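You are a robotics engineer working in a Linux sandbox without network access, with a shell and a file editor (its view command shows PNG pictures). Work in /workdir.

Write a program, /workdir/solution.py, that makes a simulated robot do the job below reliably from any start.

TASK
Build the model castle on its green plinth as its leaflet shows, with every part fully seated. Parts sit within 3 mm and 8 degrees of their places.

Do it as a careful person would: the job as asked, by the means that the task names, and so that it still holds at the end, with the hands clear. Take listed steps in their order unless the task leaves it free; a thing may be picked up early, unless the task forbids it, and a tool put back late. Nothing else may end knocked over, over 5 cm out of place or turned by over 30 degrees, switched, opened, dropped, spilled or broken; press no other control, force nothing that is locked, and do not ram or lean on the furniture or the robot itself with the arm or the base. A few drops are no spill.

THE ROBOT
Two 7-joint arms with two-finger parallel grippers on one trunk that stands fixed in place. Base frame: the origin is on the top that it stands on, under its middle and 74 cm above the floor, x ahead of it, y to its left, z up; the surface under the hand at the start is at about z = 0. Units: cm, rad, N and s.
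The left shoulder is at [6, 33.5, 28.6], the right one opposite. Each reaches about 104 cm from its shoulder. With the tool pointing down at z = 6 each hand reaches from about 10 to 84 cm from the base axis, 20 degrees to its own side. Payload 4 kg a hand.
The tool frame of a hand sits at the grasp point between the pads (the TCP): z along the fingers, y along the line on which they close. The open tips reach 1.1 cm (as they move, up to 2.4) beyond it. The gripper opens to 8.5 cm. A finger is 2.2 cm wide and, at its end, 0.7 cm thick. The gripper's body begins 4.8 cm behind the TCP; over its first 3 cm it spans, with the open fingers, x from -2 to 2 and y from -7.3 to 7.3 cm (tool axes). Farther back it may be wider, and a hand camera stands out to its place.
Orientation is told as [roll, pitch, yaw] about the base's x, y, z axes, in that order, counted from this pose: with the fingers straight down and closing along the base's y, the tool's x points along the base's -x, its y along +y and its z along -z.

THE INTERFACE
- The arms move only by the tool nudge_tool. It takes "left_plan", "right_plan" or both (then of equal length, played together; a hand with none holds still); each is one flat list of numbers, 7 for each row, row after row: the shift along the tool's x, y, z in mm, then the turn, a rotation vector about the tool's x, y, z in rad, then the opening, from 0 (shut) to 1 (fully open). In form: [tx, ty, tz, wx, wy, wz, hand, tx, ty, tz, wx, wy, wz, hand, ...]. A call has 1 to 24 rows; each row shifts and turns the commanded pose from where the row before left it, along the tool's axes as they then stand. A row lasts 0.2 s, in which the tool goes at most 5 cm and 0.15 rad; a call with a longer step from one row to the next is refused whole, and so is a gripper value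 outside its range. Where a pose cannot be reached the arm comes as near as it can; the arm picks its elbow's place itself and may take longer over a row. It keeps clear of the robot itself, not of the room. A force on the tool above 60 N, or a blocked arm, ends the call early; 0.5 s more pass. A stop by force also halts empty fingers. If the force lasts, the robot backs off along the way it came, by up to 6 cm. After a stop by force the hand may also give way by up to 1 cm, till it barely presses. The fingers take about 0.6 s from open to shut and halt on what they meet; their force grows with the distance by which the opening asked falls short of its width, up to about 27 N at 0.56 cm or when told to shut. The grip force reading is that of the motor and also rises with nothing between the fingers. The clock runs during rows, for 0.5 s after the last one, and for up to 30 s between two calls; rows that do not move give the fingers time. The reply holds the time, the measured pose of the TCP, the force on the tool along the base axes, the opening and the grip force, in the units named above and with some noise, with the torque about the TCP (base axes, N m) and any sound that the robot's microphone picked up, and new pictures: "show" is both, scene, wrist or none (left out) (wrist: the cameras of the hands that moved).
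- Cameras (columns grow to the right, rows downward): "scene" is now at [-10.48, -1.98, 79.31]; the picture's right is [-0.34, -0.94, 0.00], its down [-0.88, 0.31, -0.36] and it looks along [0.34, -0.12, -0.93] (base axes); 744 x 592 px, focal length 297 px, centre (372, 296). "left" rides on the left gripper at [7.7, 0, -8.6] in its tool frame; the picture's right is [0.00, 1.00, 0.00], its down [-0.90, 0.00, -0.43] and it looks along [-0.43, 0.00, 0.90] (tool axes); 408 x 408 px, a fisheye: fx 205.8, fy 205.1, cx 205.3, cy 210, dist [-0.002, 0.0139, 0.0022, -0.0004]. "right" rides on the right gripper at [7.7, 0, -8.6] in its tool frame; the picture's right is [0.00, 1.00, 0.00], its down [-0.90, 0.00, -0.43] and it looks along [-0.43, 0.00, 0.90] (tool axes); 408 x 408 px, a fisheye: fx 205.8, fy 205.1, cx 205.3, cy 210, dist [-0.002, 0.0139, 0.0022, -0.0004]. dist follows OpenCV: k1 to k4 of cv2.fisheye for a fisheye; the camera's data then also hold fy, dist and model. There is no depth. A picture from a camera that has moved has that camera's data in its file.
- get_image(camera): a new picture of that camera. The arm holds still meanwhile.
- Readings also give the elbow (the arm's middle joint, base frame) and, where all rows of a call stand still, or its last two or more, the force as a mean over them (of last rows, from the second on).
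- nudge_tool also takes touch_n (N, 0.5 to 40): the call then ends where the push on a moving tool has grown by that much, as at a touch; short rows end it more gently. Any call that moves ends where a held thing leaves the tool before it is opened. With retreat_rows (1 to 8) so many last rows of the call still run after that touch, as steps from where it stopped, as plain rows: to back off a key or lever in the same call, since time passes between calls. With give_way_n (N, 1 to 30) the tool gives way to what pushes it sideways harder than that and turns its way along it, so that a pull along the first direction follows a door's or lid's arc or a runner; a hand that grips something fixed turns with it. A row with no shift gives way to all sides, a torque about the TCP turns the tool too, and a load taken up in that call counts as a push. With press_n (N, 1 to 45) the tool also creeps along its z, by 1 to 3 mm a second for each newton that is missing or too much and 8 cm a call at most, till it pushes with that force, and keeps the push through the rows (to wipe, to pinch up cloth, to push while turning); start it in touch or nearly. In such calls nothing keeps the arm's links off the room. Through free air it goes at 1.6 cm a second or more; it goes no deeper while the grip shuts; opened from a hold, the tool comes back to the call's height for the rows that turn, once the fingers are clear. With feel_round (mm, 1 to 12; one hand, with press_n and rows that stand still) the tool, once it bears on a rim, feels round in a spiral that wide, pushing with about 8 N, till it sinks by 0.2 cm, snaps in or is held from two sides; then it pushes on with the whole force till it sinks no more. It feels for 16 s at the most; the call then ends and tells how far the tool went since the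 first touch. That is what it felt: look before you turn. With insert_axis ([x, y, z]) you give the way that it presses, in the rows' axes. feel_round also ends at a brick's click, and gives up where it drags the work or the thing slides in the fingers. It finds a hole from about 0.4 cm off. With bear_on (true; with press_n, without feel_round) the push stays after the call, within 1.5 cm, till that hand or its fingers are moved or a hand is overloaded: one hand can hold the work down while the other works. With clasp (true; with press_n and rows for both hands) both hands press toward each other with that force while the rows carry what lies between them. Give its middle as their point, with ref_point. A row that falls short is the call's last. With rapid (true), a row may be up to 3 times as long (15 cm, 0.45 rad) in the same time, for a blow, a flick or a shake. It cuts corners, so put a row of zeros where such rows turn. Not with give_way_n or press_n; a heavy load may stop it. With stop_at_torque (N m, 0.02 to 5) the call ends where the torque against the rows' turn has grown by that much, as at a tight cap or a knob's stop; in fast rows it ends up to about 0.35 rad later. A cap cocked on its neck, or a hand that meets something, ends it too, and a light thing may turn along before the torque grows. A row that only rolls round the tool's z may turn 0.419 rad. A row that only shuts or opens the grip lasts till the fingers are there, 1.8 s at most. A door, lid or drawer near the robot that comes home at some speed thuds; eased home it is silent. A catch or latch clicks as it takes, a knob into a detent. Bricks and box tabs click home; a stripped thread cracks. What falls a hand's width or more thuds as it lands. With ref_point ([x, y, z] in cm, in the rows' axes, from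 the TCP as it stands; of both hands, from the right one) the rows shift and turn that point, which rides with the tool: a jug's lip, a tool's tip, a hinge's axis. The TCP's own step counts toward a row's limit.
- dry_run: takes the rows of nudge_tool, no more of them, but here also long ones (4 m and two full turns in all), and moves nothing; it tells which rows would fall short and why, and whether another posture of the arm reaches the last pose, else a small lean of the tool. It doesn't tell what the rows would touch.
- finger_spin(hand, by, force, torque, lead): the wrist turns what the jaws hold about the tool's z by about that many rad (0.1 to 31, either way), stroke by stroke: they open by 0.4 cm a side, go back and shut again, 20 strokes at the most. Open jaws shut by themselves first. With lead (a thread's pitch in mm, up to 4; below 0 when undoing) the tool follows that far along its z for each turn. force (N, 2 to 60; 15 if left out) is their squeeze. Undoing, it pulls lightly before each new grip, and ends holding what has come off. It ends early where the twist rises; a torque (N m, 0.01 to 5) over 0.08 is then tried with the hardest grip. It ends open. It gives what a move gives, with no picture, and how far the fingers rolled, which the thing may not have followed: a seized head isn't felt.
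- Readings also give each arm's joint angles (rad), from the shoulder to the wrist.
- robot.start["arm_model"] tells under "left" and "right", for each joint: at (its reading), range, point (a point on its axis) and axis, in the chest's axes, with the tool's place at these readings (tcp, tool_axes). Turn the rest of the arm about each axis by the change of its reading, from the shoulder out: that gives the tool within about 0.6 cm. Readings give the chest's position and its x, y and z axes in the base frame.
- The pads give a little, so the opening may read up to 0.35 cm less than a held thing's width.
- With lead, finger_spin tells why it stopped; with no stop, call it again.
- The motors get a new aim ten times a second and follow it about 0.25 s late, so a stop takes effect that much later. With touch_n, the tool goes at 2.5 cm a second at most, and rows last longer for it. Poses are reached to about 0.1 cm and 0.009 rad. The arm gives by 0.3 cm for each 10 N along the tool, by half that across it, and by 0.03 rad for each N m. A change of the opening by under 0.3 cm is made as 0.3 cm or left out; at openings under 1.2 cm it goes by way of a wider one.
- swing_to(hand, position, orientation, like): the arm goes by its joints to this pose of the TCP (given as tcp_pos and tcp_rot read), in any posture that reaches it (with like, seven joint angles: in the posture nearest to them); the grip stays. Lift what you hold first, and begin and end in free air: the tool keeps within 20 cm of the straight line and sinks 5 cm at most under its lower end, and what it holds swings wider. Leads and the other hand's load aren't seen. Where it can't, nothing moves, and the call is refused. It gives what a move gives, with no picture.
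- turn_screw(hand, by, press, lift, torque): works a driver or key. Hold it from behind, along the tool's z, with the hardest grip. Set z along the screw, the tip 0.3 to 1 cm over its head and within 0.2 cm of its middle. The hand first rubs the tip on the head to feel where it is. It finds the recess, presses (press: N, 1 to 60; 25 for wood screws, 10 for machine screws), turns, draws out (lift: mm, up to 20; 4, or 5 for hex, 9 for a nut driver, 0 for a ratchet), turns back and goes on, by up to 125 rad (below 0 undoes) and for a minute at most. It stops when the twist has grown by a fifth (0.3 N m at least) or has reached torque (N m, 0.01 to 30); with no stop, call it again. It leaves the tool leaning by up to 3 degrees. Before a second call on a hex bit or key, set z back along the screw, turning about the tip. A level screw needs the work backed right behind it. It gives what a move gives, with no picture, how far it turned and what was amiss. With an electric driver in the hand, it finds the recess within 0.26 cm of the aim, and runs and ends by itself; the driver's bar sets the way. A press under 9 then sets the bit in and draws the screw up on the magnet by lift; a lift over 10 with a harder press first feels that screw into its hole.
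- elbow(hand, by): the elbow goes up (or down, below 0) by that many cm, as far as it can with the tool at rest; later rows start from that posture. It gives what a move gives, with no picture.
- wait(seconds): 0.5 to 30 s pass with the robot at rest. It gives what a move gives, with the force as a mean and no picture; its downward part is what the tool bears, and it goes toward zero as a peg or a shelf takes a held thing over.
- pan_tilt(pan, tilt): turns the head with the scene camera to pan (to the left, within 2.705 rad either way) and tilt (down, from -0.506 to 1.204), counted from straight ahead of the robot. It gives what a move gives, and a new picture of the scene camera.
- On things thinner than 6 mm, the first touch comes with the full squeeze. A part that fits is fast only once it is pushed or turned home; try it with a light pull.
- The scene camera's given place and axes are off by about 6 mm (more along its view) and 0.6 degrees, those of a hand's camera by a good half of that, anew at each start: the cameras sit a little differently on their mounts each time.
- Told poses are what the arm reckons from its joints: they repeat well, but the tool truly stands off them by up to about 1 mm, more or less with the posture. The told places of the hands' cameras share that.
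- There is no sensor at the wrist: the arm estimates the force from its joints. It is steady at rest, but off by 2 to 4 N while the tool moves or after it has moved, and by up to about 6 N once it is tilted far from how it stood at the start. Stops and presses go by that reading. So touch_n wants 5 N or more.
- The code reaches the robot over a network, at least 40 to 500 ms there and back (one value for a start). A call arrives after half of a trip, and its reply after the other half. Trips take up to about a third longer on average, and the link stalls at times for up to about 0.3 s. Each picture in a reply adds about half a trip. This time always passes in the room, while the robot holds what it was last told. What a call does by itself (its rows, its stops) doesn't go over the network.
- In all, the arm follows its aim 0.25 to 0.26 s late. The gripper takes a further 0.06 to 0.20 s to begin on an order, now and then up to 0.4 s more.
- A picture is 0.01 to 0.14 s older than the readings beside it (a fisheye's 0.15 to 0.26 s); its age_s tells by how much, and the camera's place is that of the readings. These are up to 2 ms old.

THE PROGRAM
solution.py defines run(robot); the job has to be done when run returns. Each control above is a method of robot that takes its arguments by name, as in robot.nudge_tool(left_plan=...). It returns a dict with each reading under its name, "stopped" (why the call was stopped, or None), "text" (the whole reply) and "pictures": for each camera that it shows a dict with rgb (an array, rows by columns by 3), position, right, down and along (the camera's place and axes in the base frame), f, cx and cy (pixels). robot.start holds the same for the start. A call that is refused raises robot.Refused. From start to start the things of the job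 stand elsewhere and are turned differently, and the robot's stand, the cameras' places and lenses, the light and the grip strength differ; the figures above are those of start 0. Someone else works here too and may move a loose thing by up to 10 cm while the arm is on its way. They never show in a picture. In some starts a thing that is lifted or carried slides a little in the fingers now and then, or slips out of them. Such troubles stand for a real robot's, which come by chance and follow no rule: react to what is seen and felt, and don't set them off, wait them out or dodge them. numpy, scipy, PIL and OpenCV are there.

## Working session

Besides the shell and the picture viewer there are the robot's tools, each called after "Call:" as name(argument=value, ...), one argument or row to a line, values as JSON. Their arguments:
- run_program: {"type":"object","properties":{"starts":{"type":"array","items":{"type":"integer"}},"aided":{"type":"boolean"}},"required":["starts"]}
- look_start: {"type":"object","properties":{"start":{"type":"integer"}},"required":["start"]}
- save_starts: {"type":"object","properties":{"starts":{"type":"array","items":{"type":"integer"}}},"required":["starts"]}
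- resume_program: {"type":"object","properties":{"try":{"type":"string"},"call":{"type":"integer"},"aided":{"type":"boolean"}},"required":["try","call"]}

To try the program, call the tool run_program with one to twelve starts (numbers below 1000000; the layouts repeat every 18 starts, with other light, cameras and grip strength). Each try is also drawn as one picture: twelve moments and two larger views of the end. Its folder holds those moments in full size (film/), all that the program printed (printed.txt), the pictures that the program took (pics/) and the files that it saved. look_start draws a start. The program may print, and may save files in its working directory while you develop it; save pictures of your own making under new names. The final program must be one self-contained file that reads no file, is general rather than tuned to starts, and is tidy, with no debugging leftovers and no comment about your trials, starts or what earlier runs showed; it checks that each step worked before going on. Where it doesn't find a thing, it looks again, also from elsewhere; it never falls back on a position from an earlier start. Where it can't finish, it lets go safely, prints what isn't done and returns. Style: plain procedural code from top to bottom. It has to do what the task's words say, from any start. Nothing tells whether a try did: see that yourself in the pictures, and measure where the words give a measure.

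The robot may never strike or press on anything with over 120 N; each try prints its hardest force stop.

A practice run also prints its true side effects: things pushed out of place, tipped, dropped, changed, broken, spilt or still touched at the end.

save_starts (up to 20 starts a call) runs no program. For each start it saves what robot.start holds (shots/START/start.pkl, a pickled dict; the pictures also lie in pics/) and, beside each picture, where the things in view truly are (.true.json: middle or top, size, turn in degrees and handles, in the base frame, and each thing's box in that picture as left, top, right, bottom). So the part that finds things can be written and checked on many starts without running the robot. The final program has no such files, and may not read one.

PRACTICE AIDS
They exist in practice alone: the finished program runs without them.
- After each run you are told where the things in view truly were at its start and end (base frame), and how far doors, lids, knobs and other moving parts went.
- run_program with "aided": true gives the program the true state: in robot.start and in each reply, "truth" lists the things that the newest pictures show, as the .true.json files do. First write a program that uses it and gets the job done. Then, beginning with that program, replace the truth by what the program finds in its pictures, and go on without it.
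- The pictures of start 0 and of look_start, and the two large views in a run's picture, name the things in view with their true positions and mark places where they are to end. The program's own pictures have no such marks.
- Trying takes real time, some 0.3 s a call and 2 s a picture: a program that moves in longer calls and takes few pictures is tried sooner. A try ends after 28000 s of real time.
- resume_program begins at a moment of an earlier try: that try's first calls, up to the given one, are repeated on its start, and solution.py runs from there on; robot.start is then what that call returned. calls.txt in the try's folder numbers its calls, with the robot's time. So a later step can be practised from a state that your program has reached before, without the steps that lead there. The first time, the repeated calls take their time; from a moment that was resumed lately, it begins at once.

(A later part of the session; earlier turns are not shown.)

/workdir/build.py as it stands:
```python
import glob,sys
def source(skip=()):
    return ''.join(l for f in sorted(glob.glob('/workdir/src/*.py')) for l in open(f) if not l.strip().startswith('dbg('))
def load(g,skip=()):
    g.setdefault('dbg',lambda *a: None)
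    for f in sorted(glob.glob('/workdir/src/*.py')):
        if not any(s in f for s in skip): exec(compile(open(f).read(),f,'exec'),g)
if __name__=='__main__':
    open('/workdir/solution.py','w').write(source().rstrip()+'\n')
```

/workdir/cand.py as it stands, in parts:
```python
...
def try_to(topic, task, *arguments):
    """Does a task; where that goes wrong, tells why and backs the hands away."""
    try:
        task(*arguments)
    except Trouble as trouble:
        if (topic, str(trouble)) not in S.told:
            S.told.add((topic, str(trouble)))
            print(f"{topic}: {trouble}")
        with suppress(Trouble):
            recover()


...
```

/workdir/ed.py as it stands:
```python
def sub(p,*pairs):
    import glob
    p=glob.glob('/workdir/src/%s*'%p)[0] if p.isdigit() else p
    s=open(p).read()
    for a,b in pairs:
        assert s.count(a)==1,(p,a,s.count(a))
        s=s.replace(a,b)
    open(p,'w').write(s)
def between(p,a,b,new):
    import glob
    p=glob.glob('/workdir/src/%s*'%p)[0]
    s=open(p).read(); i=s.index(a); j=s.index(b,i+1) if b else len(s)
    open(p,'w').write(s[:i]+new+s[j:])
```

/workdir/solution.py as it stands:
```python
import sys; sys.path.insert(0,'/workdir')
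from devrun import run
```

```bash
cd /workdir && cat src/30_finding.py
```

```text
# ---------------------------------------------------------------- finding the parts

CELL = 0.3
GOOD_RATING, FAIR_RATING, LEAST_RATING = 0.58, 0.47, 0.38
LEVELS = np.arange(0, 10.6, 0.45)
# Colours against that of the wooden board (warmth, greenness, lightness): their means and spreads.
COLOURS = {
    "grey": ((-0.46, -0.07, -0.05), (0.10, 0.022, 0.25)),
    "white": ((-0.35, -0.05, 0.25), (0.10, 0.02, 0.25)),
    "black": ((-0.23, -0.06, -0.95), (0.15, 0.03, 0.25)),
    "blue": ((-0.95, -0.11, -0.35), (0.25, 0.05, 0.4)),
    "red": ((0.25, -0.2, -0.3), (0.25, 0.05, 0.4)),
    "wood": ((0.02, 0.0, -0.15), (0.12, 0.025, 0.4)),
    "mat": ((-0.35, 0.03, -0.55), (0.12, 0.025, 0.4)),
    "green": ((-0.6, 0.4, -0.4), (0.25, 0.15, 0.4)),
}
PART_COLOURS = list(COLOURS)[:5]
# How much a part of each colour may look like each of them, in glare or shade.
LOOKS = np.array([(1, 0.6, 0.7, 0, 0), (0.6, 1, 0.5, 0, 0), (0.3, 0, 1, 0, 0), (0, 0, 0, 1, 0), (0, 0, 0, 0, 1.5)])


def tints(rgb):
    red, green, blue = np.moveaxis(np.log(np.asarray(rgb, np.float32) + 6), -1, 0)
    return np.stack([red - blue, green - (red + blue) / 2, (red + green + blue) / 3], -1)


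def measure_wood(views):
    """Takes the board's colour in each camera as the reference for all colours."""
    spots = (np.random.default_rng(0).random((600, 2)) - 0.5) * BOARD_SIZE + BOARD_MIDDLE
    spots = spots[(abs(spots) > PLINTH.bounds[:2, 1] + 2).any(1)]
    spots = apply(S.plinth, np.c_[spots, np.full(len(spots), BOARD_TOP - PLINTH_TOP)])
    for camera in {view.camera for view in views}:
        seen = [colours_at(view, spots)[unblocked(view, spots)] for view in views if view.camera == camera]
        S.wood[camera] = np.median(tints(np.vstack(seen)), 0)


def likeness(view, rgb):
    """How much each colour sample is like each of the parts' colours, from 0 to 1."""
    means, spreads = np.array(list(COLOURS.values()), np.float32).transpose(1, 0, 2)
    off = (tints(rgb)[..., None, :] - S.wood[view.camera] - means) / spreads
    odds = (1 + (off ** 2).sum(-1) / 6) ** -4
    return odds[..., :len(PART_COLOURS)] / (odds.sum(-1, keepdims=True) + 0.003)


def top_view(view, corner, size):
    """A view drawn on the table's plane: where it has edges (as doubled directions) and part colours."""
    xs, ys = (corner[k] + CELL * np.arange(size[k]) for k in (0, 1))
    spots = np.stack(np.meshgrid(xs, ys, 0.0), -1)[:, :, 0]
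    image = colours_at(view, spots)
    dx, dy = (cv2.Sobel(image, -1, *d, scale=1 / 8) / (norm(image)[..., None] + 90) for d in ((1, 0), (0, 1)))
    edges = np.stack([(dy * dy - dx * dx).sum(-1), -2 * (dx * dy).sum(-1)], -1)
    edges /= norm(edges)[..., None] + 0.02 ** 2
    coarse = spots[1::3, 1::3]
    clear = cv2.resize(np.float32(unblocked(view, coarse.reshape(-1, 3)).reshape(coarse.shape[:2])), tuple(size)) > 0.99
    weight = np.float32(clear * (25 / np.maximum(norm(spots - camera_pose(view)[:3, 3]), 20)) ** 2)[..., None]
    return np.dstack([edges, likeness(view, image), np.ones_like(weight)]) * weight


def evidence(views, corner, size):
    """The mean of the top views at each of the heights: levels x rows x columns x channels."""
    total = np.zeros((len(LEVELS), size[1], size[0], 3 + len(PART_COLOURS)), np.float32)
    for view in views:
        eye = camera_pose(view)[:3, 3]
        plan = top_view(view, corner - 20 * CELL, size + 40)
        for level, z in zip(total, LEVELS):
            scale = eye[2] / max(eye[2] - z, 1)
            warp = np.c_[np.eye(2) * scale, (corner - eye[:2]) * (scale - 1) / CELL + 20]
            level += cv2.warpAffine(plan, warp, tuple(size), flags=cv2.INTER_LINEAR | cv2.WARP_INVERSE_MAP)
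    return total[..., :-1] / (total[..., -1:] + 0.2)


def resting(shape, rest, yaw):
    """The pose of a shape that rests at height 0 with its middle over the origin."""
    pose = turn(z=yaw) @ rest @ shift(*-shape.middle)
    return shift(z=-apply(pose, shape.skin)[:, 2].min()) @ pose


def faces_up(shape, pose):
    """Points just under the faces of a shape that are seen from above, one for each cell of the table."""
    points = (np.argwhere(shape.voxels) - 0.5) * VOXEL + shape.bounds[:, 0]
    points = points[np.argsort(-apply(pose, points)[:, 2])]
    points = points[np.unique(np.round(apply(pose, points)[:, :2] / CELL) @ (1, 1000), return_index=True)[1]]
    deeper = points - 0.7 * pose[2, :3]
    return np.where(inside(shape.solids, deeper)[:, None], deeper, points)


def templates(shape):
    """For each way to rest and each yaw: the pose, and where the evidence should show the shape."""
    for rest in shape.rests:
        pose = resting(shape, rest, 0)
        eyes = apply(inv(pose), [(11, 11, 30), (-11, 11, 30), (11, -11, 30), (-11, -11, 30)])
        points, along, _ = (np.vstack(a) for a in zip(*[outline(shape, eye) for eye in eyes]))
        level = abs(along @ pose[2, :3]) < 0.5
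        points, along = points[level], along[level]
        tops = shape.skin if shape.colour == "red" else faces_up(shape, pose)  # a flag shows little from above
        pick = np.random.default_rng(0)
        some, few = pick.permutation(len(points))[:70], pick.permutation(len(tops))[:25]
        around = apply(pose, pick.choice(tops, 2000)) + pick.normal(size=(2000, 3)) * (1, 1, 0)
        gap = cKDTree(apply(pose, shape.skin)[:, :2]).query(around[:, :2])[0]
        around = around[(gap > 0.5) & (gap < 1.2)][:30]
        span = 2 * np.pi / (shape.turns if abs(rest[2, 2]) > 0.99 else 1)
        count = 1 if span < 0.3 else int(span * norm(apply(pose, shape.skin)[:, :2]).max() / 0.5) + 1
        for yaw in np.arange(count) * span / count:
            at = turn(z=yaw) @ pose
            way = along[some] @ at[:3, :3].T
            yield Record(pose=at, edges=apply(at, points[some]), angles=np.arctan2(way[:, 1], way[:, 0]),
                         tops=apply(at, tops[few]), around=apply(turn(z=yaw), around),
                         length=len(points) / 4 * 0.3, area=len(tops) * CELL ** 2)


def open_ground(spots):
    """Which spots lie on the table and are free of the robot and the leaflet."""
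    u, v, _ = apply(inv(S.leaflet), spots * (1, 1, 0)).T
    on_top = (abs(apply(inv(S.table), spots)[:, :2]) < TABLE_SIZE / 2 - 1).all(1)
    near_robot = cKDTree(S.robot_points[S.robot_points[:, 2] < 4, :2]).query(spots[:, :2])[0] < 1
    return on_top & ~near_robot & ((abs(u) > LEAFLET.bounds[0, 1]) | (v < 0))


def footings(spots):
    """How a part may stand at the spots: flat, or leaning off an edge of the board.

    Gives the lean and the spots that it may hold for, at the height of the part's underside.
    """
    yield np.eye(4), spots + UP * ground(spots)[:, None]
    local = apply(inv(S.plinth), spots)[:, :2] - BOARD_MIDDLE
    for out in np.array([(1, 0), (-1, 0), (0, 1), (0, -1)]):
        beyond = local @ out - abs(out @ BOARD_SIZE) / 2
        astride = (beyond > -0.3) & (beyond < 2.7) & (abs(local) < BOARD_SIZE / 2 + 2.7).all(1)
        yield turn(*0.28 * np.cross(UP, S.plinth[:3, :2] @ out)), spots[astride] + UP * 0.6


def evidence_table(views, corner, size):
    """A function that looks up the evidence in a stretch of the table, and the spots there that show colour.

    Channels 0 to 11 are edges by direction; the parts' colours follow.
    """
    volume = evidence(views, corner, np.int32(np.array(size) / CELL))
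    mixes = [(np.cos(a), np.sin(a), *0 * LOOKS[0]) for a in np.arange(12) * np.pi / 6] + [(0, 0, *row) for row in LOOKS]
    border = (8, 8), (40, 40), (40, 40)
    table = np.array([np.pad(np.int8(np.rint(volume @ np.float32(mix) * 80)), border) for mix in mixes])
    strides = np.array(table.strides[::-1]) // table.itemsize
    pitch, origin = np.array([CELL, CELL, LEVELS[1]]), np.array([*corner - 40 * CELL, -8 * LEVELS[1]])

    def lookup(points, channel, spots):
        steps = np.int32(np.round(points / pitch)) @ strides[:3] + channel * strides[3]
        cells = np.int32(np.round((spots - origin) / pitch)) @ strides[:3]
        return table.ravel().take(steps[:, None] + cells, mode="clip").sum(0, np.int16) / (80 * len(steps))

    rows, columns = np.nonzero(ndimage.maximum_filter(volume[:17, ..., 2:].sum(-1).max(0), 5) > 0.4)
    spots = np.c_[corner + np.c_[columns, rows] * CELL, np.zeros(len(rows))]
    return lookup, spots[open_ground(spots)]


def candidates(name, lookup, spots, count):
    """Rough poses for a part: where the evidence fits its templates best."""
    shape, peaks = SHAPES[name], []
    colour = 12 + PART_COLOURS.index(shape.colour)
    for lean, places in footings(spots):
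        for template in shape.templates:
            tops = lookup(apply(lean, template.tops), colour, places)
            likely = tops > min(0.3, 0.7 * tops.max(initial=0))
            where = places[likely]
            contrast = tops[likely] - lookup(apply(lean, template.around), colour, where)
            edges = lookup(apply(lean, template.edges), np.int32(np.round(template.angles / np.pi * 12)) % 12, where)
            scores = edges * template.length ** 0.25 + 1.2 * contrast * template.area ** 0.1
            peaks += [(scores[k], where[k], lean, template) for k in np.argsort(-scores)[:25]]
    kept = []
    for _, spot, lean, template in sorted(peaks, key=lambda peak: -peak[0]):
        near = [c for c in kept if norm(c.spot - spot) < 3.5]
        pose = shift(*spot) @ lean @ template.pose
        if len(near) < 4 and not any(c.pose[:3, 2] @ pose[:3, 2] > (0.97 if pose[2, 2] > 0.9 else 0.4) for c in near):
            kept.append(Record(name=name, shape=shape, spot=spot, pose=pose))
            if len(kept) == count:
                break
    return kept


def nearest_views(views, point, count):
    """The views that show a point best."""
    clear = [v for v in views if unblocked(v, point + np.array([2 * UP, -2 * UP])).all()]
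    return sorted(clear, key=lambda view: norm(camera_pose(view)[:3, 3] - point))[:count]


def centre(part):
    return apply(part.pose, part.shape.middle)


def over_ground(points):
    """How high a thing's points are over the ground; a step that it barely overlaps stands beside it."""
    return points[:, 2] - np.minimum(ground(points), ground(points, inset=0.4).max())


def hovering(shape, pose):
    """How far a shape is above the table or the board; below 0 in it."""
    return over_ground(apply(pose, shape.skin)).min()


def settled(shape, pose):
    """The pose near this one in which a shape rests on the table, the board or both."""
    for _ in range(2):
        points = apply(pose, shape.skin)
        pivot, gaps = np.array([*apply(pose, shape.middle)[:2], points[:, 2].max()]), over_ground(points)
        x, y = (points - pivot)[gaps < gaps.min() + 1.2, :2].T
        lift, *lean = linprog([1, 0, 0], -np.c_[np.ones(len(x)), y, -x], gaps[gaps < gaps.min() + 1.2],
                              bounds=[(None, None), (-0.25, 0.25), (-0.25, 0.25)]).x
        pose = shift(*pivot + lift * UP) @ turn(*lean) @ shift(*-pivot) @ pose
    return pose


def distance(shape, pose, other):
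    """How far apart two poses of a shape are, at the most."""
    points = shape.skin[::10]
    return norm(apply(pose, points) - apply(other, points)).max()


def oddness(shape, pose, others):
    """How much speaks against a pose: resting neither on the ground nor on another thing, or not being upright."""
    gap = hovering(shape, pose)
    if gap < 0 and ground(apply(pose, shape.middle)) == PLINTH_TOP:
        gap = min(gap + POCKET_DEPTH, 0)
    if gap > 0.25 and others:
        points = np.vstack([apply(at, other.skin) for other, at in others])
        gap = min(gap, cKDTree(points).query(apply(pose, shape.skin), distance_upper_bound=gap)[0].min())
    return 0.3 * max(abs(gap) - 0.25, 0) + 0.03 * (pose[2, 2] < 0.7)


def best_fit(part, starts, views, others=()):
    """Fits a part from several poses, as they are and as they would settle, and keeps the best."""
    shape = part.shape
    at_rest = [settled(shape, start) for start in starts]
    propped = [a for a, b in zip(starts, at_rest) if norm(a[:3, 2] - b[:3, 2]) > 0.08 or abs(a - b)[2, 3] > 0.45]
    fits = [fit_pose(shape, start, views, (0.4, 0.4, 0.15, 0.06, 0.06, 0.2), (5, 4, 3, 2), others)
            for start in at_rest + propped]
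    best = max(fits, key=lambda fit: merit(shape, fit, views, others) - oddness(shape, fit.pose, others))
    part.pose, part.support = best.pose, best.support


def coloured(shape, pose, views, others=()):
    """The share of a shape's picture in the views that has its colour."""
    points = apply(pose, shape.middle + (shape.skin[::5] - shape.middle) * 0.9)
    shares = [likeness(view, colours_at(view, points))[unblocked(view, points, others)] for view in views]
    return (np.vstack([np.zeros((1, len(LOOKS))), *shares]) @ LOOKS[PART_COLOURS.index(shape.colour)]).mean()


def merit(shape, fit, views, others=()):
    """How well a fit agrees with the views, in its edges and in its colour."""
    return fit.support + 0.3 * coloured(shape, fit.pose, views, others)


def by_pennant(part, pose, views):
    """A flag's pose, turned on its pole to where the views show most red; the pennant is too thin for edges."""
    if part.name != "flag":
        return pose
    pennant = part.shape.skin[part.shape.skin[:, 0] > 0.9] * (1, 0, 1)
    poses = [pose @ turn(z=angle) for angle in np.arange(-0.4, 0.41, 0.01)]
    points = np.array([apply(pose, pennant) for pose in poses])
    red = sum(likeness(view, colours_at(view, points))[..., PART_COLOURS.index("red")] for view in views)
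    return poses[ndimage.gaussian_filter1d(red.mean(1), 2).argmax()]


def by_lattice(pose, views):
    """A portcullis's pose, turned over if the views show its bars at the end where its plain band should be."""
    x, z = np.meshgrid(np.arange(-15, 15) * 0.13, np.arange(0.1, 1.2, 0.15))

    def bars(pose):
        rows = [colours_at(view, apply(pose, np.dstack([x, 0 * x, z]))).sum(-1) for view in views]
        return abs((np.array(rows) * np.exp(2j * np.pi * x / 0.65)).sum(-1)).sum()

    return max(pose, pose @ shift(z=7.3) @ turn(y=np.pi), key=bars)


def by_merlons(pose, views, others):
    """The long wall's pose, moved along by whole merlons to where the views best show its ends."""
    shape, spread = SHAPES["long wall"], [0.01] * 3 + [0.001] * 3
    fits = [fit_pose(shape, pose @ shift(x=1.8 * k), views, spread, (2,), others) for k in range(-3, 4)]
    return max(fits, key=lambda fit: merit(shape, fit, views, others)).pose


def rate(part, views, others=()):
    """Rates a fitted part by its edges, its colour and its footing."""
    part.rating = merit(part.shape, part, views, others) - oddness(part.shape, part.pose, others)


def examine(part, views):
    """Fits and rates a rough find."""
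    views = nearest_views(views, centre(part), 7)
    best_fit(part, [part.pose], views)
    rate(part, views)
    return part


def covers(part, points, margin):
    """Which points lie over or under a part, or within a margin of that."""
    return cKDTree(apply(part.pose, part.shape.skin)[:, :2]).query(points[:, :2])[0] < margin


def choose(pool, wanted):
    """The best rated candidates that don't overlap, as many of each name as are wanted at most."""
    rows = [[c.name == name for c in pool] for name in wanted]
    limits = list(wanted.values())
    for k, a in enumerate(pool):
        for b in pool[:k]:
            if norm(centre(a) - centre(b)) < 15 and max(covers(p, apply(q.pose, q.shape.skin[::7]), 0.25).mean()
                                                        for p, q in ((a, b), (b, a))) > 0.25:
                rows.append([c is a or c is b for c in pool])
                limits.append(1)
    gains = [(c.rating - 0.3) * len(c.shape.skin) ** 0.2 for c in pool]
    best = milp(-np.array(gains), constraints=LinearConstraint(np.array(rows, float), ub=limits),
                integrality=1, bounds=(0, 1)).x
    return [c for c, chosen in zip(pool, best) if chosen > 0.5]


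def polish(part, views, others=()):
    """Tries the part turned over, tipped over, shifted and turned, and keeps what the views support best."""
    views, middle = nearest_views(views, centre(part), 7), centre(part)
    about = shift(*part.shape.middle)
    starts = [part.pose @ about @ flip @ inv(about) for flip in (UPRIGHT, ON_HEAD, turn(y=np.pi))]
    if part.name == "flag":
        starts = [start @ turn(z=k * np.pi / 4) for start in starts[:2] for k in range(8)]
        starts.append(part.pose @ shift(z=8.6) @ ON_HEAD)  # the same pennant with the pole on its other side
    best_fit(part, starts, views, others)
    if part.name == "long wall":
        best_fit(part, [by_merlons(part.pose, views, others)], views, others)
    if part.support < 0.36:
        starts = [shift(*middle[:2], ground(middle)) @ resting(part.shape, rest, k * np.pi / 6)
                  for rest in part.shape.rests for k in range(12)]
        rough = [fit_pose(part.shape, start, views, (1, 1, 0.1, 0.02, 0.02, 0.3), (16, 12, 8), others).pose
                 for start in starts]
        best_fit(part, [part.pose] + rough, views, others)
    if part.support < 0.42:
        nudges = np.vstack([np.zeros(3), np.random.default_rng(0).normal(size=(8, 3)) * (0.3, 0.3, 0.1)])
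        best_fit(part, [shift(*middle + (x, y, 0)) @ turn(z=yaw) @ shift(*-middle) @ part.pose for x, y, yaw in nudges],
                 views, others)
    if views and part.name == "portcullis" and part.pose[2, 2] < 0.9:
        pose = by_lattice(part.pose, views)
        best_fit(part, [pose @ shift(z=z) for z in np.arange(-2, 2.1, 0.5)], views, others)
    if views:
        part.pose = by_pennant(part, part.pose, views)
    rate(part, views, others)


def tumble(part, views, others):
    """The part, or a better fit of it in any attitude, since one that has fallen may lean on something."""
    shape, random = part.shape, np.random.default_rng(0)
    ground_spot = centre(part) * (1, 1, 0) + UP * ground(centre(part))
    starts = []
    for rest, yaw in product((UPRIGHT, ON_FACE, ON_END, ON_HEAD), np.arange(36) * np.pi / 18):
        spot = ground_spot + random.uniform((-1.2, -1.2, 0), (1.2, 1.2, 1.2))
        starts.append(shift(*spot) @ turn(*random.normal(size=2) * 0.2) @ resting(shape, rest, yaw))
    fits = [fit_pose(shape, start, views, (1, 1, 1, 0.4, 0.4, 0.4), (16, 12, 8, 6, 4, 3), others) for start in starts]
    fits.sort(key=lambda fit: -merit(shape, fit, views, others))
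    other = Record(**vars(part))
    best_fit(other, [fit.pose for fit in fits[:5]], views, others)
    polish(other, views, others)
    return other if other.rating > part.rating + 0.08 else part


def find_parts(wanted, views, corner, size, known=()):
    """The parts in a stretch of the table, apart from the known ones; wanted tells how many of each name."""
    lookup, spots = evidence_table(views, corner, size)
    for part in known:
        spots = spots[~covers(part, spots, 0.8)]
    pool, chosen = [], []
    for _ in range(2):
        for name, count in wanted.items():
            free = spots
            for part in chosen:
                if part.rating > GOOD_RATING:
                    free = free[~covers(part, free, 1.0)]
            if sum(part.name == name and part.rating > GOOD_RATING for part in chosen) < count:
                pool += [examine(c, views) for c in candidates(name, lookup, free, 4 + 3 * count)]
        pool = [c for c in pool if c.rating > 0.3]
        chosen = choose(pool, wanted) if pool else []
    for part in chosen:
        polish(part, views)
    return chosen
```

```bash
cd /workdir && cat > e7.py <<'E'
from ed import *
sub('90',('''    except Trouble as trouble:
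        if (topic''','''    except (Trouble, ValueError) as trouble:  # the latter comes from a fit that has nothing to go on
        if (topic'''))
E
python3 e7.py && python3 lint.py && python3 build.py && cp solution.py sol_039.py && rm -rf src_bak13 && cp -r src src_bak13 && python3 -c "import solution; print('imports', callable(solution.run))" && grep -c "" solution.py && grep -n "dbg\|truth\|open(\|pickle\|LAST" solution.py
```

```text
2495 lines
unused var evidence level
imports True
2494
```

Call:
run_program(
  starts=[342,343,344,347,348,350,351,353],
  aided=false,
)

```text
start 342: the program ran to its end; ended at 1970 s after 870 calls; force stops 0; side effects: none; picture: runs/039_start342/film.png
truly, at the start (base frame, cm): long castle wall middle [41.5, -30.0, 3.2], turned -90.0 degrees; short castle wall middle [20.4, -21.3, 3.2], turned 90.0 degrees; short castle wall middle [25.7, -27.8, 3.2], turned -34.0 degrees; castle gate middle [41.0, 13.0, 4.2], turned -90.0 degrees; portcullis middle [32.5, -28.5, 4.6], turned -90.0 degrees; gatehouse top middle [47.5, 31.3, 1.3], turned 172.0 degrees; grey tower foot middle [17.1, 30.2, 2.7], turned 0.0 degrees; white turret middle [35.4, 18.0, 3.1], turned -49.0 degrees; blue turret roof middle [33.1, 28.8, 3.0], turned 164.0 degrees; grey tower foot middle [45.3, -0.2, 3.1], turned 40.0 degrees; white turret middle [47.5, 20.2, 3.1], turned -174.0 degrees; blue turret roof middle [27.0, 18.6, 3.0], turned 171.0 degrees; castle keep middle [34.2, -35.6, 5.0], turned 18.0 degrees; keep battlement middle [27.7, -47.7, 2.0], turned -159.0 degrees; red flag middle [41.5, -43.5, 3.5], turned -90.0 degrees; castle leaflet middle [62.8, -11.0, 13.3], turned -90.0 degrees
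truly, at the end (base frame, cm): long castle wall middle [35.5, -8.5, 3.9], turned 90.0 degrees; short castle wall middle [32.1, -0.5, 3.9], turned 180.0 degrees; short castle wall middle [32.0, -16.5, 3.9], turned -180.0 degrees; castle gate middle [26.9, -8.5, 4.9], turned -90.0 degrees; portcullis middle [26.8, -8.5, 5.3], turned 90.0 degrees; gatehouse top middle [26.9, -8.5, 8.4], turned -90.0 degrees; grey tower foot middle [26.8, -16.4, 4.4], turned -136.0 degrees; white turret middle [26.8, -16.5, 8.0], turned -139.0 degrees; blue turret roof middle [26.8, -0.5, 11.5], turned 74.0 degrees; grey tower foot middle [26.9, -0.5, 4.4], turned -50.0 degrees; white turret middle [26.8, -0.5, 8.0], turned 95.0 degrees; blue turret roof middle [26.8, -16.4, 11.5], turned 81.0 degrees; castle keep middle [31.6, -8.5, 5.7], turned 180.0 degrees; keep battlement middle [31.6, -8.5, 10.4], turned 90.0 degrees; red flag middle [31.6, -9.5, 12.9], turned -90.0 degrees
gate: the gate does not go in
gatehouse top: the gatehouse top has slipped out of the left hand
tower foot: the tower foot is not where it was seen
tower foot: the tower foot has slipped out of the right hand
tower foot: the right hand did not get there: no way
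The castle is built.

start 343: the program ran to its end; ended at 1321 s after 610 calls; force stops 0; side effects: none; picture: runs/039_start343/film.png
truly, at the start (base frame, cm): long castle wall middle [41.5, -25.0, 3.2], turned -90.0 degrees; short castle wall middle [19.9, -11.3, 3.2], turned -64.0 degrees; short castle wall middle [30.7, -30.3, 3.2], turned -52.0 degrees; castle gate middle [41.0, 18.0, 4.2], turned -90.0 degrees; portcullis middle [32.5, -23.5, 4.6], turned -90.0 degrees; gatehouse top middle [42.6, 33.4, 2.5], turned 17.0 degrees; grey tower foot middle [16.7, -2.6, 2.8], turned 152.0 degrees; white turret middle [15.5, 6.0, 2.6], turned -100.0 degrees; blue turret roof middle [35.4, 22.3, 3.0], turned 73.0 degrees; grey tower foot middle [45.2, 3.6, 3.1], turned 47.0 degrees; white turret middle [56.7, 26.5, 2.2], turned 121.0 degrees; blue turret roof middle [26.2, 35.5, 2.8], turned 149.0 degrees; castle keep middle [21.5, -30.1, 5.0], turned 12.0 degrees; keep battlement middle [32.1, -40.7, 2.3], turned 98.0 degrees; red flag middle [41.5, -38.6, 3.5], turned -90.0 degrees; castle leaflet middle [61.7, -5.8, 13.3], turned -88.0 degrees
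truly, at the end (base frame, cm): long castle wall middle [35.6, -3.5, 3.9], turned 90.0 degrees; short castle wall middle [32.1, 4.4, 3.9], turned -180.0 degrees; short castle wall middle [32.1, -11.6, 3.9], turned -180.0 degrees; castle gate middle [26.9, -3.5, 4.9], turned -90.0 degrees; portcullis middle [27.0, -3.5, 5.3], turned 90.0 degrees; gatehouse top middle [26.9, -3.5, 8.4], turned -90.0 degrees; grey tower foot middle [26.9, -11.5, 4.4], turned 59.0 degrees; white turret middle [26.9, -11.5, 8.0], turned 170.0 degrees; blue turret roof middle [27.0, 4.5, 11.5], turned -16.0 degrees; grey tower foot middle [26.9, 4.5, 4.4], turned 29.0 degrees; white turret middle [26.9, 4.5, 8.0], turned 122.0 degrees; blue turret roof middle [26.8, -11.5, 11.5], turned -80.0 degrees; castle keep middle [31.7, -3.6, 5.7], turned 90.0 degrees; keep battlement middle [31.7, -3.5, 10.4], turned 90.0 degrees; red flag middle [31.8, -4.6, 12.9], turned -89.0 degrees
The castle is built.

start 344: the program ran to its end; ended at 1426 s after 669 calls; force stops 0; side effects: none; picture: runs/039_start344/film.png
truly, at the start (base frame, cm): long castle wall middle [45.8, -7.1, 3.2], turned -83.0 degrees; short castle wall middle [16.4, -36.2, 2.8], turned 22.0 degrees; short castle wall middle [18.5, -10.5, 3.2], turned -12.0 degrees; castle gate middle [41.0, 23.0, 4.2], turned -90.0 degrees; portcullis middle [32.5, -18.5, 4.6], turned -90.0 degrees; gatehouse top middle [43.4, 41.2, 2.1], turned 135.0 degrees; grey tower foot middle [16.7, -3.3, 2.8], turned 52.0 degrees; white turret middle [18.7, 27.3, 3.1], turned -131.0 degrees; blue turret roof middle [22.1, 36.5, 3.0], turned 89.0 degrees; grey tower foot middle [46.2, 21.3, 3.1], turned 12.0 degrees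; white turret middle [35.4, 27.2, 3.1], turned -56.0 degrees; blue turret roof middle [35.7, 40.8, 2.7], turned -87.0 degrees; castle keep middle [12.8, -19.2, 2.0], turned 51.0 degrees; keep battlement middle [29.5, -37.2, 2.1], turned 94.0 degrees; red flag middle [41.5, -33.5, 3.5], turned -90.0 degrees; castle leaflet middle [62.0, 1.4, 13.3], turned -93.0 degrees
truly, at the end (base frame, cm): long castle wall middle [35.6, 1.6, 3.9], turned 90.0 degrees; short castle wall middle [32.2, -6.4, 3.9], turned 180.0 degrees; short castle wall middle [32.2, 9.5, 3.9], turned 180.0 degrees; castle gate middle [26.9, 1.5, 4.9], turned -90.0 degrees; portcullis middle [26.9, 1.5, 5.3], turned 90.0 degrees; gatehouse top middle [26.9, 1.6, 8.4], turned 90.0 degrees; grey tower foot middle [26.9, -6.4, 4.4], turned -38.0 degrees; white turret middle [26.9, 9.6, 8.0], turned 103.0 degrees; blue turret roof middle [26.9, 9.7, 11.5], turned -137.0 degrees; grey tower foot middle [26.9, 9.6, 4.4], turned -29.0 degrees; white turret middle [26.9, -6.4, 8.0], turned -147.0 degrees; blue turret roof middle [26.9, -6.4, 11.5], turned 111.0 degrees; castle keep middle [31.7, 1.5, 5.7], turned -180.0 degrees; keep battlement middle [31.7, 1.5, 10.4], turned 0.0 degrees; red flag middle [31.6, 0.4, 12.9], turned -93.0 degrees
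gatehouse top: the gatehouse top has slid in the left hand
The castle is built.

start 347: the program ran to its end; ended at 1444 s after 635 calls; force stops 0; side effects: none; picture: runs/039_start347/film.png
truly, at the start (base frame, cm): long castle wall middle [47.9, -17.8, 3.2], turned 88.0 degrees; short castle wall middle [18.6, -11.9, 3.2], turned 152.0 degrees; short castle wall middle [17.3, -41.5, 2.3], turned -78.0 degrees; castle gate middle [41.0, 18.0, 4.2], turned -90.0 degrees; portcullis middle [32.5, -23.5, 4.6], turned -90.0 degrees; gatehouse top middle [36.1, 28.4, 2.5], turned 75.0 degrees; grey tower foot middle [15.4, 8.6, 2.6], turned 155.0 degrees; white turret middle [19.4, 21.1, 3.1], turned 150.0 degrees; blue turret roof middle [16.3, 30.9, 2.6], turned -136.0 degrees; grey tower foot middle [33.3, 12.6, 3.1], turned -41.0 degrees; white turret middle [48.4, 28.1, 3.1], turned -6.0 degrees; blue turret roof middle [34.9, 21.1, 3.0], turned -169.0 degrees; castle keep middle [21.4, -32.0, 5.0], turned 61.0 degrees; keep battlement middle [36.8, -42.7, 2.0], turned 71.0 degrees; red flag middle [41.5, -38.5, 3.5], turned -90.0 degrees; castle leaflet middle [63.2, -10.1, 13.3], turned -93.0 degrees
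truly, at the end (base frame, cm): long castle wall middle [35.6, -3.4, 3.9], turned -90.0 degrees; short castle wall middle [32.1, 4.5, 3.9], turned 0.0 degrees; short castle wall middle [32.2, -11.4, 3.9], turned -180.0 degrees; castle gate middle [26.9, -3.4, 4.9], turned -90.0 degrees; portcullis middle [27.0, -3.4, 5.3], turned 90.0 degrees; gatehouse top middle [27.0, -3.5, 8.4], turned -90.0 degrees; grey tower foot middle [27.0, -11.4, 4.4], turned -177.0 degrees; white turret middle [27.0, -11.4, 8.0], turned 50.0 degrees; blue turret roof middle [26.9, 4.6, 11.5], turned -51.0 degrees; grey tower foot middle [26.9, 4.6, 4.4], turned 132.0 degrees; white turret middle [26.9, 4.6, 8.0], turned -95.0 degrees; blue turret roof middle [27.0, -11.3, 11.5], turned 101.0 degrees; castle keep middle [31.7, -3.5, 5.7], turned -179.0 degrees; keep battlement middle [31.8, -3.4, 10.4], turned 1.0 degrees; red flag middle [31.8, -4.5, 12.9], turned -89.0 degrees
The castle is built.

start 348: the program ran to its end; ended at 2193 s after 950 calls; force stops 0; side effects: none; picture: runs/039_start348/film.png
truly, at the start (base frame, cm): long castle wall middle [40.7, -12.9, 3.2], turned 65.0 degrees; short castle wall middle [26.9, -39.5, 1.1], turned 109.0 degrees; short castle wall middle [17.5, -38.5, 2.8], turned 110.0 degrees; castle gate middle [36.0, 23.0, 4.2], turned -90.0 degrees; portcullis middle [27.5, -18.5, 4.6], turned -90.0 degrees; gatehouse top middle [41.4, 42.6, 1.3], turned 175.0 degrees; grey tower foot middle [27.0, 37.0, 3.1], turned -96.0 degrees; white turret middle [3.5, 8.6, 2.2], turned -149.0 degrees; blue turret roof middle [22.2, 28.9, 3.0], turned 82.0 degrees; grey tower foot middle [28.7, 18.0, 3.1], turned 131.0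 degrees; white turret middle [46.2, 32.6, 2.6], turned 126.0 degrees; blue turret roof middle [30.1, 29.2, 3.0], turned 95.0 degrees; castle keep middle [30.8, -27.2, 5.0], turned 105.0 degrees; keep battlement middle [20.8, -15.8, 2.3], turned -109.0 degrees; red flag middle [36.5, -33.5, 3.5], turned -90.0 degrees; castle leaflet middle [56.2, 5.9, 13.3], turned -90.0 degrees
truly, at the end (base frame, cm): long castle wall middle [30.6, 1.6, 3.9], turned -90.0 degrees; short castle wall middle [27.1, -6.5, 3.9], turned 180.0 degrees; short castle wall middle [27.1, 9.6, 3.9], turned 0.0 degrees; castle gate middle [21.9, 1.5, 4.9], turned -90.0 degrees; portcullis middle [21.9, 1.6, 5.3], turned 90.0 degrees; gatehouse top middle [22.0, 1.6, 8.4], turned -90.0 degrees; grey tower foot middle [21.9, -6.4, 4.4], turned 115.0 degrees; white turret middle [21.9, 9.6, 8.0], turned -40.0 degrees; blue turret roof middle [22.0, 9.6, 11.5], turned -3.0 degrees; grey tower foot middle [21.9, 9.5, 4.4], turned -66.0 degrees; white turret middle [21.9, -6.4, 8.0], turned -23.0 degrees; blue turret roof middle [21.9, -6.3, 11.5], turned 7.0 degrees; castle keep middle [26.7, 1.5, 5.7], turned -90.0 degrees; keep battlement middle [26.7, 1.5, 10.4], turned -180.0 degrees; red flag middle [26.7, 0.5, 12.9], turned -90.0 degrees
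short wall: the short wall has slipped out of the right hand
short wall: the short wall has slipped out of the left hand
short wall: the right hand did not get there: no way
short wall: the right hand did not get hold of the short wall
turret: the turret is not where it was seen
flag: the flag has slipped out of the right hand
The castle is built.

start 350: the program ran to its end; ended at 1823 s after 682 calls; force stops 0; side effects: none; picture: runs/039_start350/film.png
truly, at the start (base frame, cm): long castle wall middle [43.4, 8.7, 3.2], turned -80.0 degrees; short castle wall middle [19.5, -4.6, 3.2], turned -134.0 degrees; short castle wall middle [42.2, -11.0, 3.2], turned 109.0 degrees; castle gate middle [36.0, 38.0, 4.2], turned -90.0 degrees; portcullis middle [27.5, -3.5, 4.6], turned -90.0 degrees; gatehouse top middle [42.2, 39.8, 2.5], turned 105.0 degrees; grey tower foot middle [18.1, 32.0, 3.1], turned 2.0 degrees; white turret middle [22.7, 45.1, 3.1], turned -70.0 degrees; blue turret roof middle [14.2, 52.3, 3.0], turned 63.0 degrees; grey tower foot middle [27.8, 32.8, 3.1], turned -21.0 degrees; white turret middle [4.5, 23.4, 2.2], turned -16.0 degrees; blue turret roof middle [23.2, 56.1, 2.7], turned 118.0 degrees; castle keep middle [13.9, 3.3, 5.0], turned 108.0 degrees; keep battlement middle [12.2, 13.1, 2.1], turned 69.0 degrees; red flag middle [36.5, -18.6, 3.5], turned -90.0 degrees; castle leaflet middle [58.7, 14.3, 13.3], turned -90.0 degrees
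truly, at the end (base frame, cm): long castle wall middle [30.6, 16.5, 3.9], turned 90.0 degrees; short castle wall middle [27.1, 8.5, 3.9], turned -180.0 degrees; short castle wall middle [27.0, 24.5, 3.9], turned 0.0 degrees; castle gate middle [21.9, 16.5, 4.9], turned 90.0 degrees; portcullis middle [21.9, 16.5, 5.3], turned 90.0 degrees; gatehouse top middle [21.9, 16.5, 8.4], turned 90.0 degrees; grey tower foot middle [21.9, 24.5, 4.4], turned 135.0 degrees; white turret middle [21.9, 24.4, 8.0], turned 154.0 degrees; blue turret roof middle [21.9, 24.4, 11.5], turned -42.0 degrees; grey tower foot middle [21.9, 8.5, 4.4], turned -53.0 degrees; white turret middle [21.9, 8.5, 8.0], turned 78.0 degrees; blue turret roof middle [21.9, 8.5, 11.5], turned -39.0 degrees; castle keep middle [26.7, 16.5, 5.7], turned -89.0 degrees; keep battlement middle [26.6, 16.6, 10.4], turned 91.0 degrees; red flag middle [26.6, 15.5, 12.9], turned -90.0 degrees
The castle is built.

start 351: the program ran to its end; ended at 2054 s after 925 calls; force stops 0; side effects: none; picture: runs/039_start351/film.png
truly, at the start (base frame, cm): long castle wall middle [42.2, 6.9, 3.2], turned 79.0 degrees; short castle wall middle [13.3, -1.2, 3.2], turned -13.0 degrees; short castle wall middle [18.9, -34.6, 0.6], turned -165.0 degrees; castle gate middle [36.0, 28.0, 4.2], turned -90.0 degrees; portcullis middle [27.5, -13.5, 4.6], turned -90.0 degrees; gatehouse top middle [32.9, 43.9, 2.5], turned -15.0 degrees; grey tower foot middle [22.8, 43.5, 3.1], turned -2.0 degrees; white turret middle [17.1, 35.0, 3.1], turned -166.0 degrees; blue turret roof middle [43.4, 33.1, 3.0], turned 133.0 degrees; grey tower foot middle [40.5, 19.3, 3.1], turned 173.0 degrees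; white turret middle [13.2, 6.7, 3.1], turned 141.0 degrees; blue turret roof middle [13.1, 43.7, 2.8], turned 154.0 degrees; castle keep middle [14.6, -22.2, 5.0], turned -18.0 degrees; keep battlement middle [45.2, -19.6, 2.0], turned 64.0 degrees; red flag middle [36.5, -28.5, 3.5], turned -90.0 degrees; castle leaflet middle [57.0, 6.4, 13.3], turned -92.0 degrees
truly, at the end (base frame, cm): long castle wall middle [30.6, 6.5, 3.9], turned -90.0 degrees; short castle wall middle [27.1, 14.4, 3.9], turned -180.0 degrees; short castle wall middle [27.1, -1.5, 3.9], turned 180.0 degrees; castle gate middle [21.9, 6.5, 4.9], turned -90.0 degrees; portcullis middle [21.9, 6.5, 5.3], turned 90.0 degrees; gatehouse top middle [21.9, 6.4, 8.4], turned 90.0 degrees; grey tower foot middle [21.9, -1.6, 4.4], turned -174.0 degrees; white turret middle [21.9, -1.6, 8.0], turned -32.0 degrees; blue turret roof middle [22.0, 14.5, 11.5], turned 44.0 degrees; grey tower foot middle [22.0, 14.5, 4.4], turned 54.0 degrees; white turret middle [22.0, 14.5, 8.0], turned 176.0 degrees; blue turret roof middle [21.9, -1.6, 11.5], turned 64.0 degrees; castle keep middle [26.7, 6.4, 5.7], turned 90.0 degrees; keep battlement middle [26.7, 6.4, 10.4], turned 180.0 degrees; red flag middle [26.7, 5.3, 12.9], turned -90.0 degrees
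short wall: the short wall has slid in the left hand
keep: the keep does not go in
keep: the keep has slid in the left hand
gate: the gate has slipped out of the left hand
roof: the roof does not go in
battlement: the battlement is not where it was seen
The castle is built.

start 353: the program ran to its end; ended at 1669 s after 721 calls; force stops 0; side effects: none; picture: runs/039_start353/film.png
truly, at the start (base frame, cm): long castle wall middle [30.5, -14.0, 3.2], turned 179.0 degrees; short castle wall middle [33.6, -24.1, 3.2], turned -22.0 degrees; short castle wall middle [36.3, -38.5, 2.8], turned -67.0 degrees; castle gate middle [41.0, 23.0, 4.2], turned -90.0 degrees; portcullis middle [32.5, -18.5, 4.6], turned -90.0 degrees; gatehouse top middle [45.1, 31.2, 2.5], turned 1.0 degrees; grey tower foot middle [35.0, 26.9, 3.1], turned 11.0 degrees; white turret middle [16.6, 23.5, 2.8], turned -39.0 degrees; blue turret roof middle [16.6, 13.6, 2.7], turned -22.0 degrees; grey tower foot middle [47.0, 20.5, 3.1], turned -33.0 degrees; white turret middle [44.2, 37.7, 3.1], turned -120.0 degrees; blue turret roof middle [33.2, 38.0, 3.0], turned -77.0 degrees; castle keep middle [27.4, -36.3, 5.0], turned 114.0 degrees; keep battlement middle [18.2, -6.2, 2.3], turned -135.0 degrees; red flag middle [41.5, -33.6, 3.5], turned -90.0 degrees; castle leaflet middle [64.3, 0.1, 13.3], turned -90.0 degrees
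truly, at the end (base frame, cm): long castle wall middle [35.7, 1.5, 3.9], turned 90.0 degrees; short castle wall middle [32.2, 9.5, 3.9], turned -180.0 degrees; short castle wall middle [32.2, -6.5, 3.9], turned 180.0 degrees; castle gate middle [27.0, 1.4, 4.9], turned -90.0 degrees; portcullis middle [27.1, 1.4, 5.3], turned 90.0 degrees; gatehouse top middle [27.0, 1.5, 8.4], turned 90.0 degrees; grey tower foot middle [27.0, -6.5, 4.4], turned -110.0 degrees; white turret middle [27.0, -6.5, 8.0], turned 86.0 degrees; blue turret roof middle [27.0, 9.5, 11.5], turned -109.0 degrees; grey tower foot middle [27.0, 9.5, 4.4], turned -76.0 degrees; white turret middle [27.0, 9.6, 8.0], turned 156.0 degrees; blue turret roof middle [27.0, -6.6, 11.5], turned -167.0 degrees; castle keep middle [31.8, 1.5, 5.7], turned -90.0 degrees; keep battlement middle [31.8, 1.5, 10.4], turned 90.0 degrees; red flag middle [31.8, 0.4, 12.9], turned -90.0 degrees
The castle is built.
```

```bash
cd /workdir && ls runs/039_start348 runs/039_start348/film && python3 - <<'E'
from PIL import Image
import glob
fs=sorted(glob.glob('runs/039_start*/film.png')); im=Image.open(fs[0]); print(im.size)
E
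```

```text
runs/039_start348:
calls.txt
film
film.png
pics
printed.txt
solution.py

runs/039_start348/film:
00_0s.png
01_46s.png
02_126s.png
03_205s.png
04_267s.png
05_453s.png
06_701s.png
07_901s.png
08_1113s.png
09_1387s.png
10_1907s.png
11_2193s.png
(1280, 1000)
```

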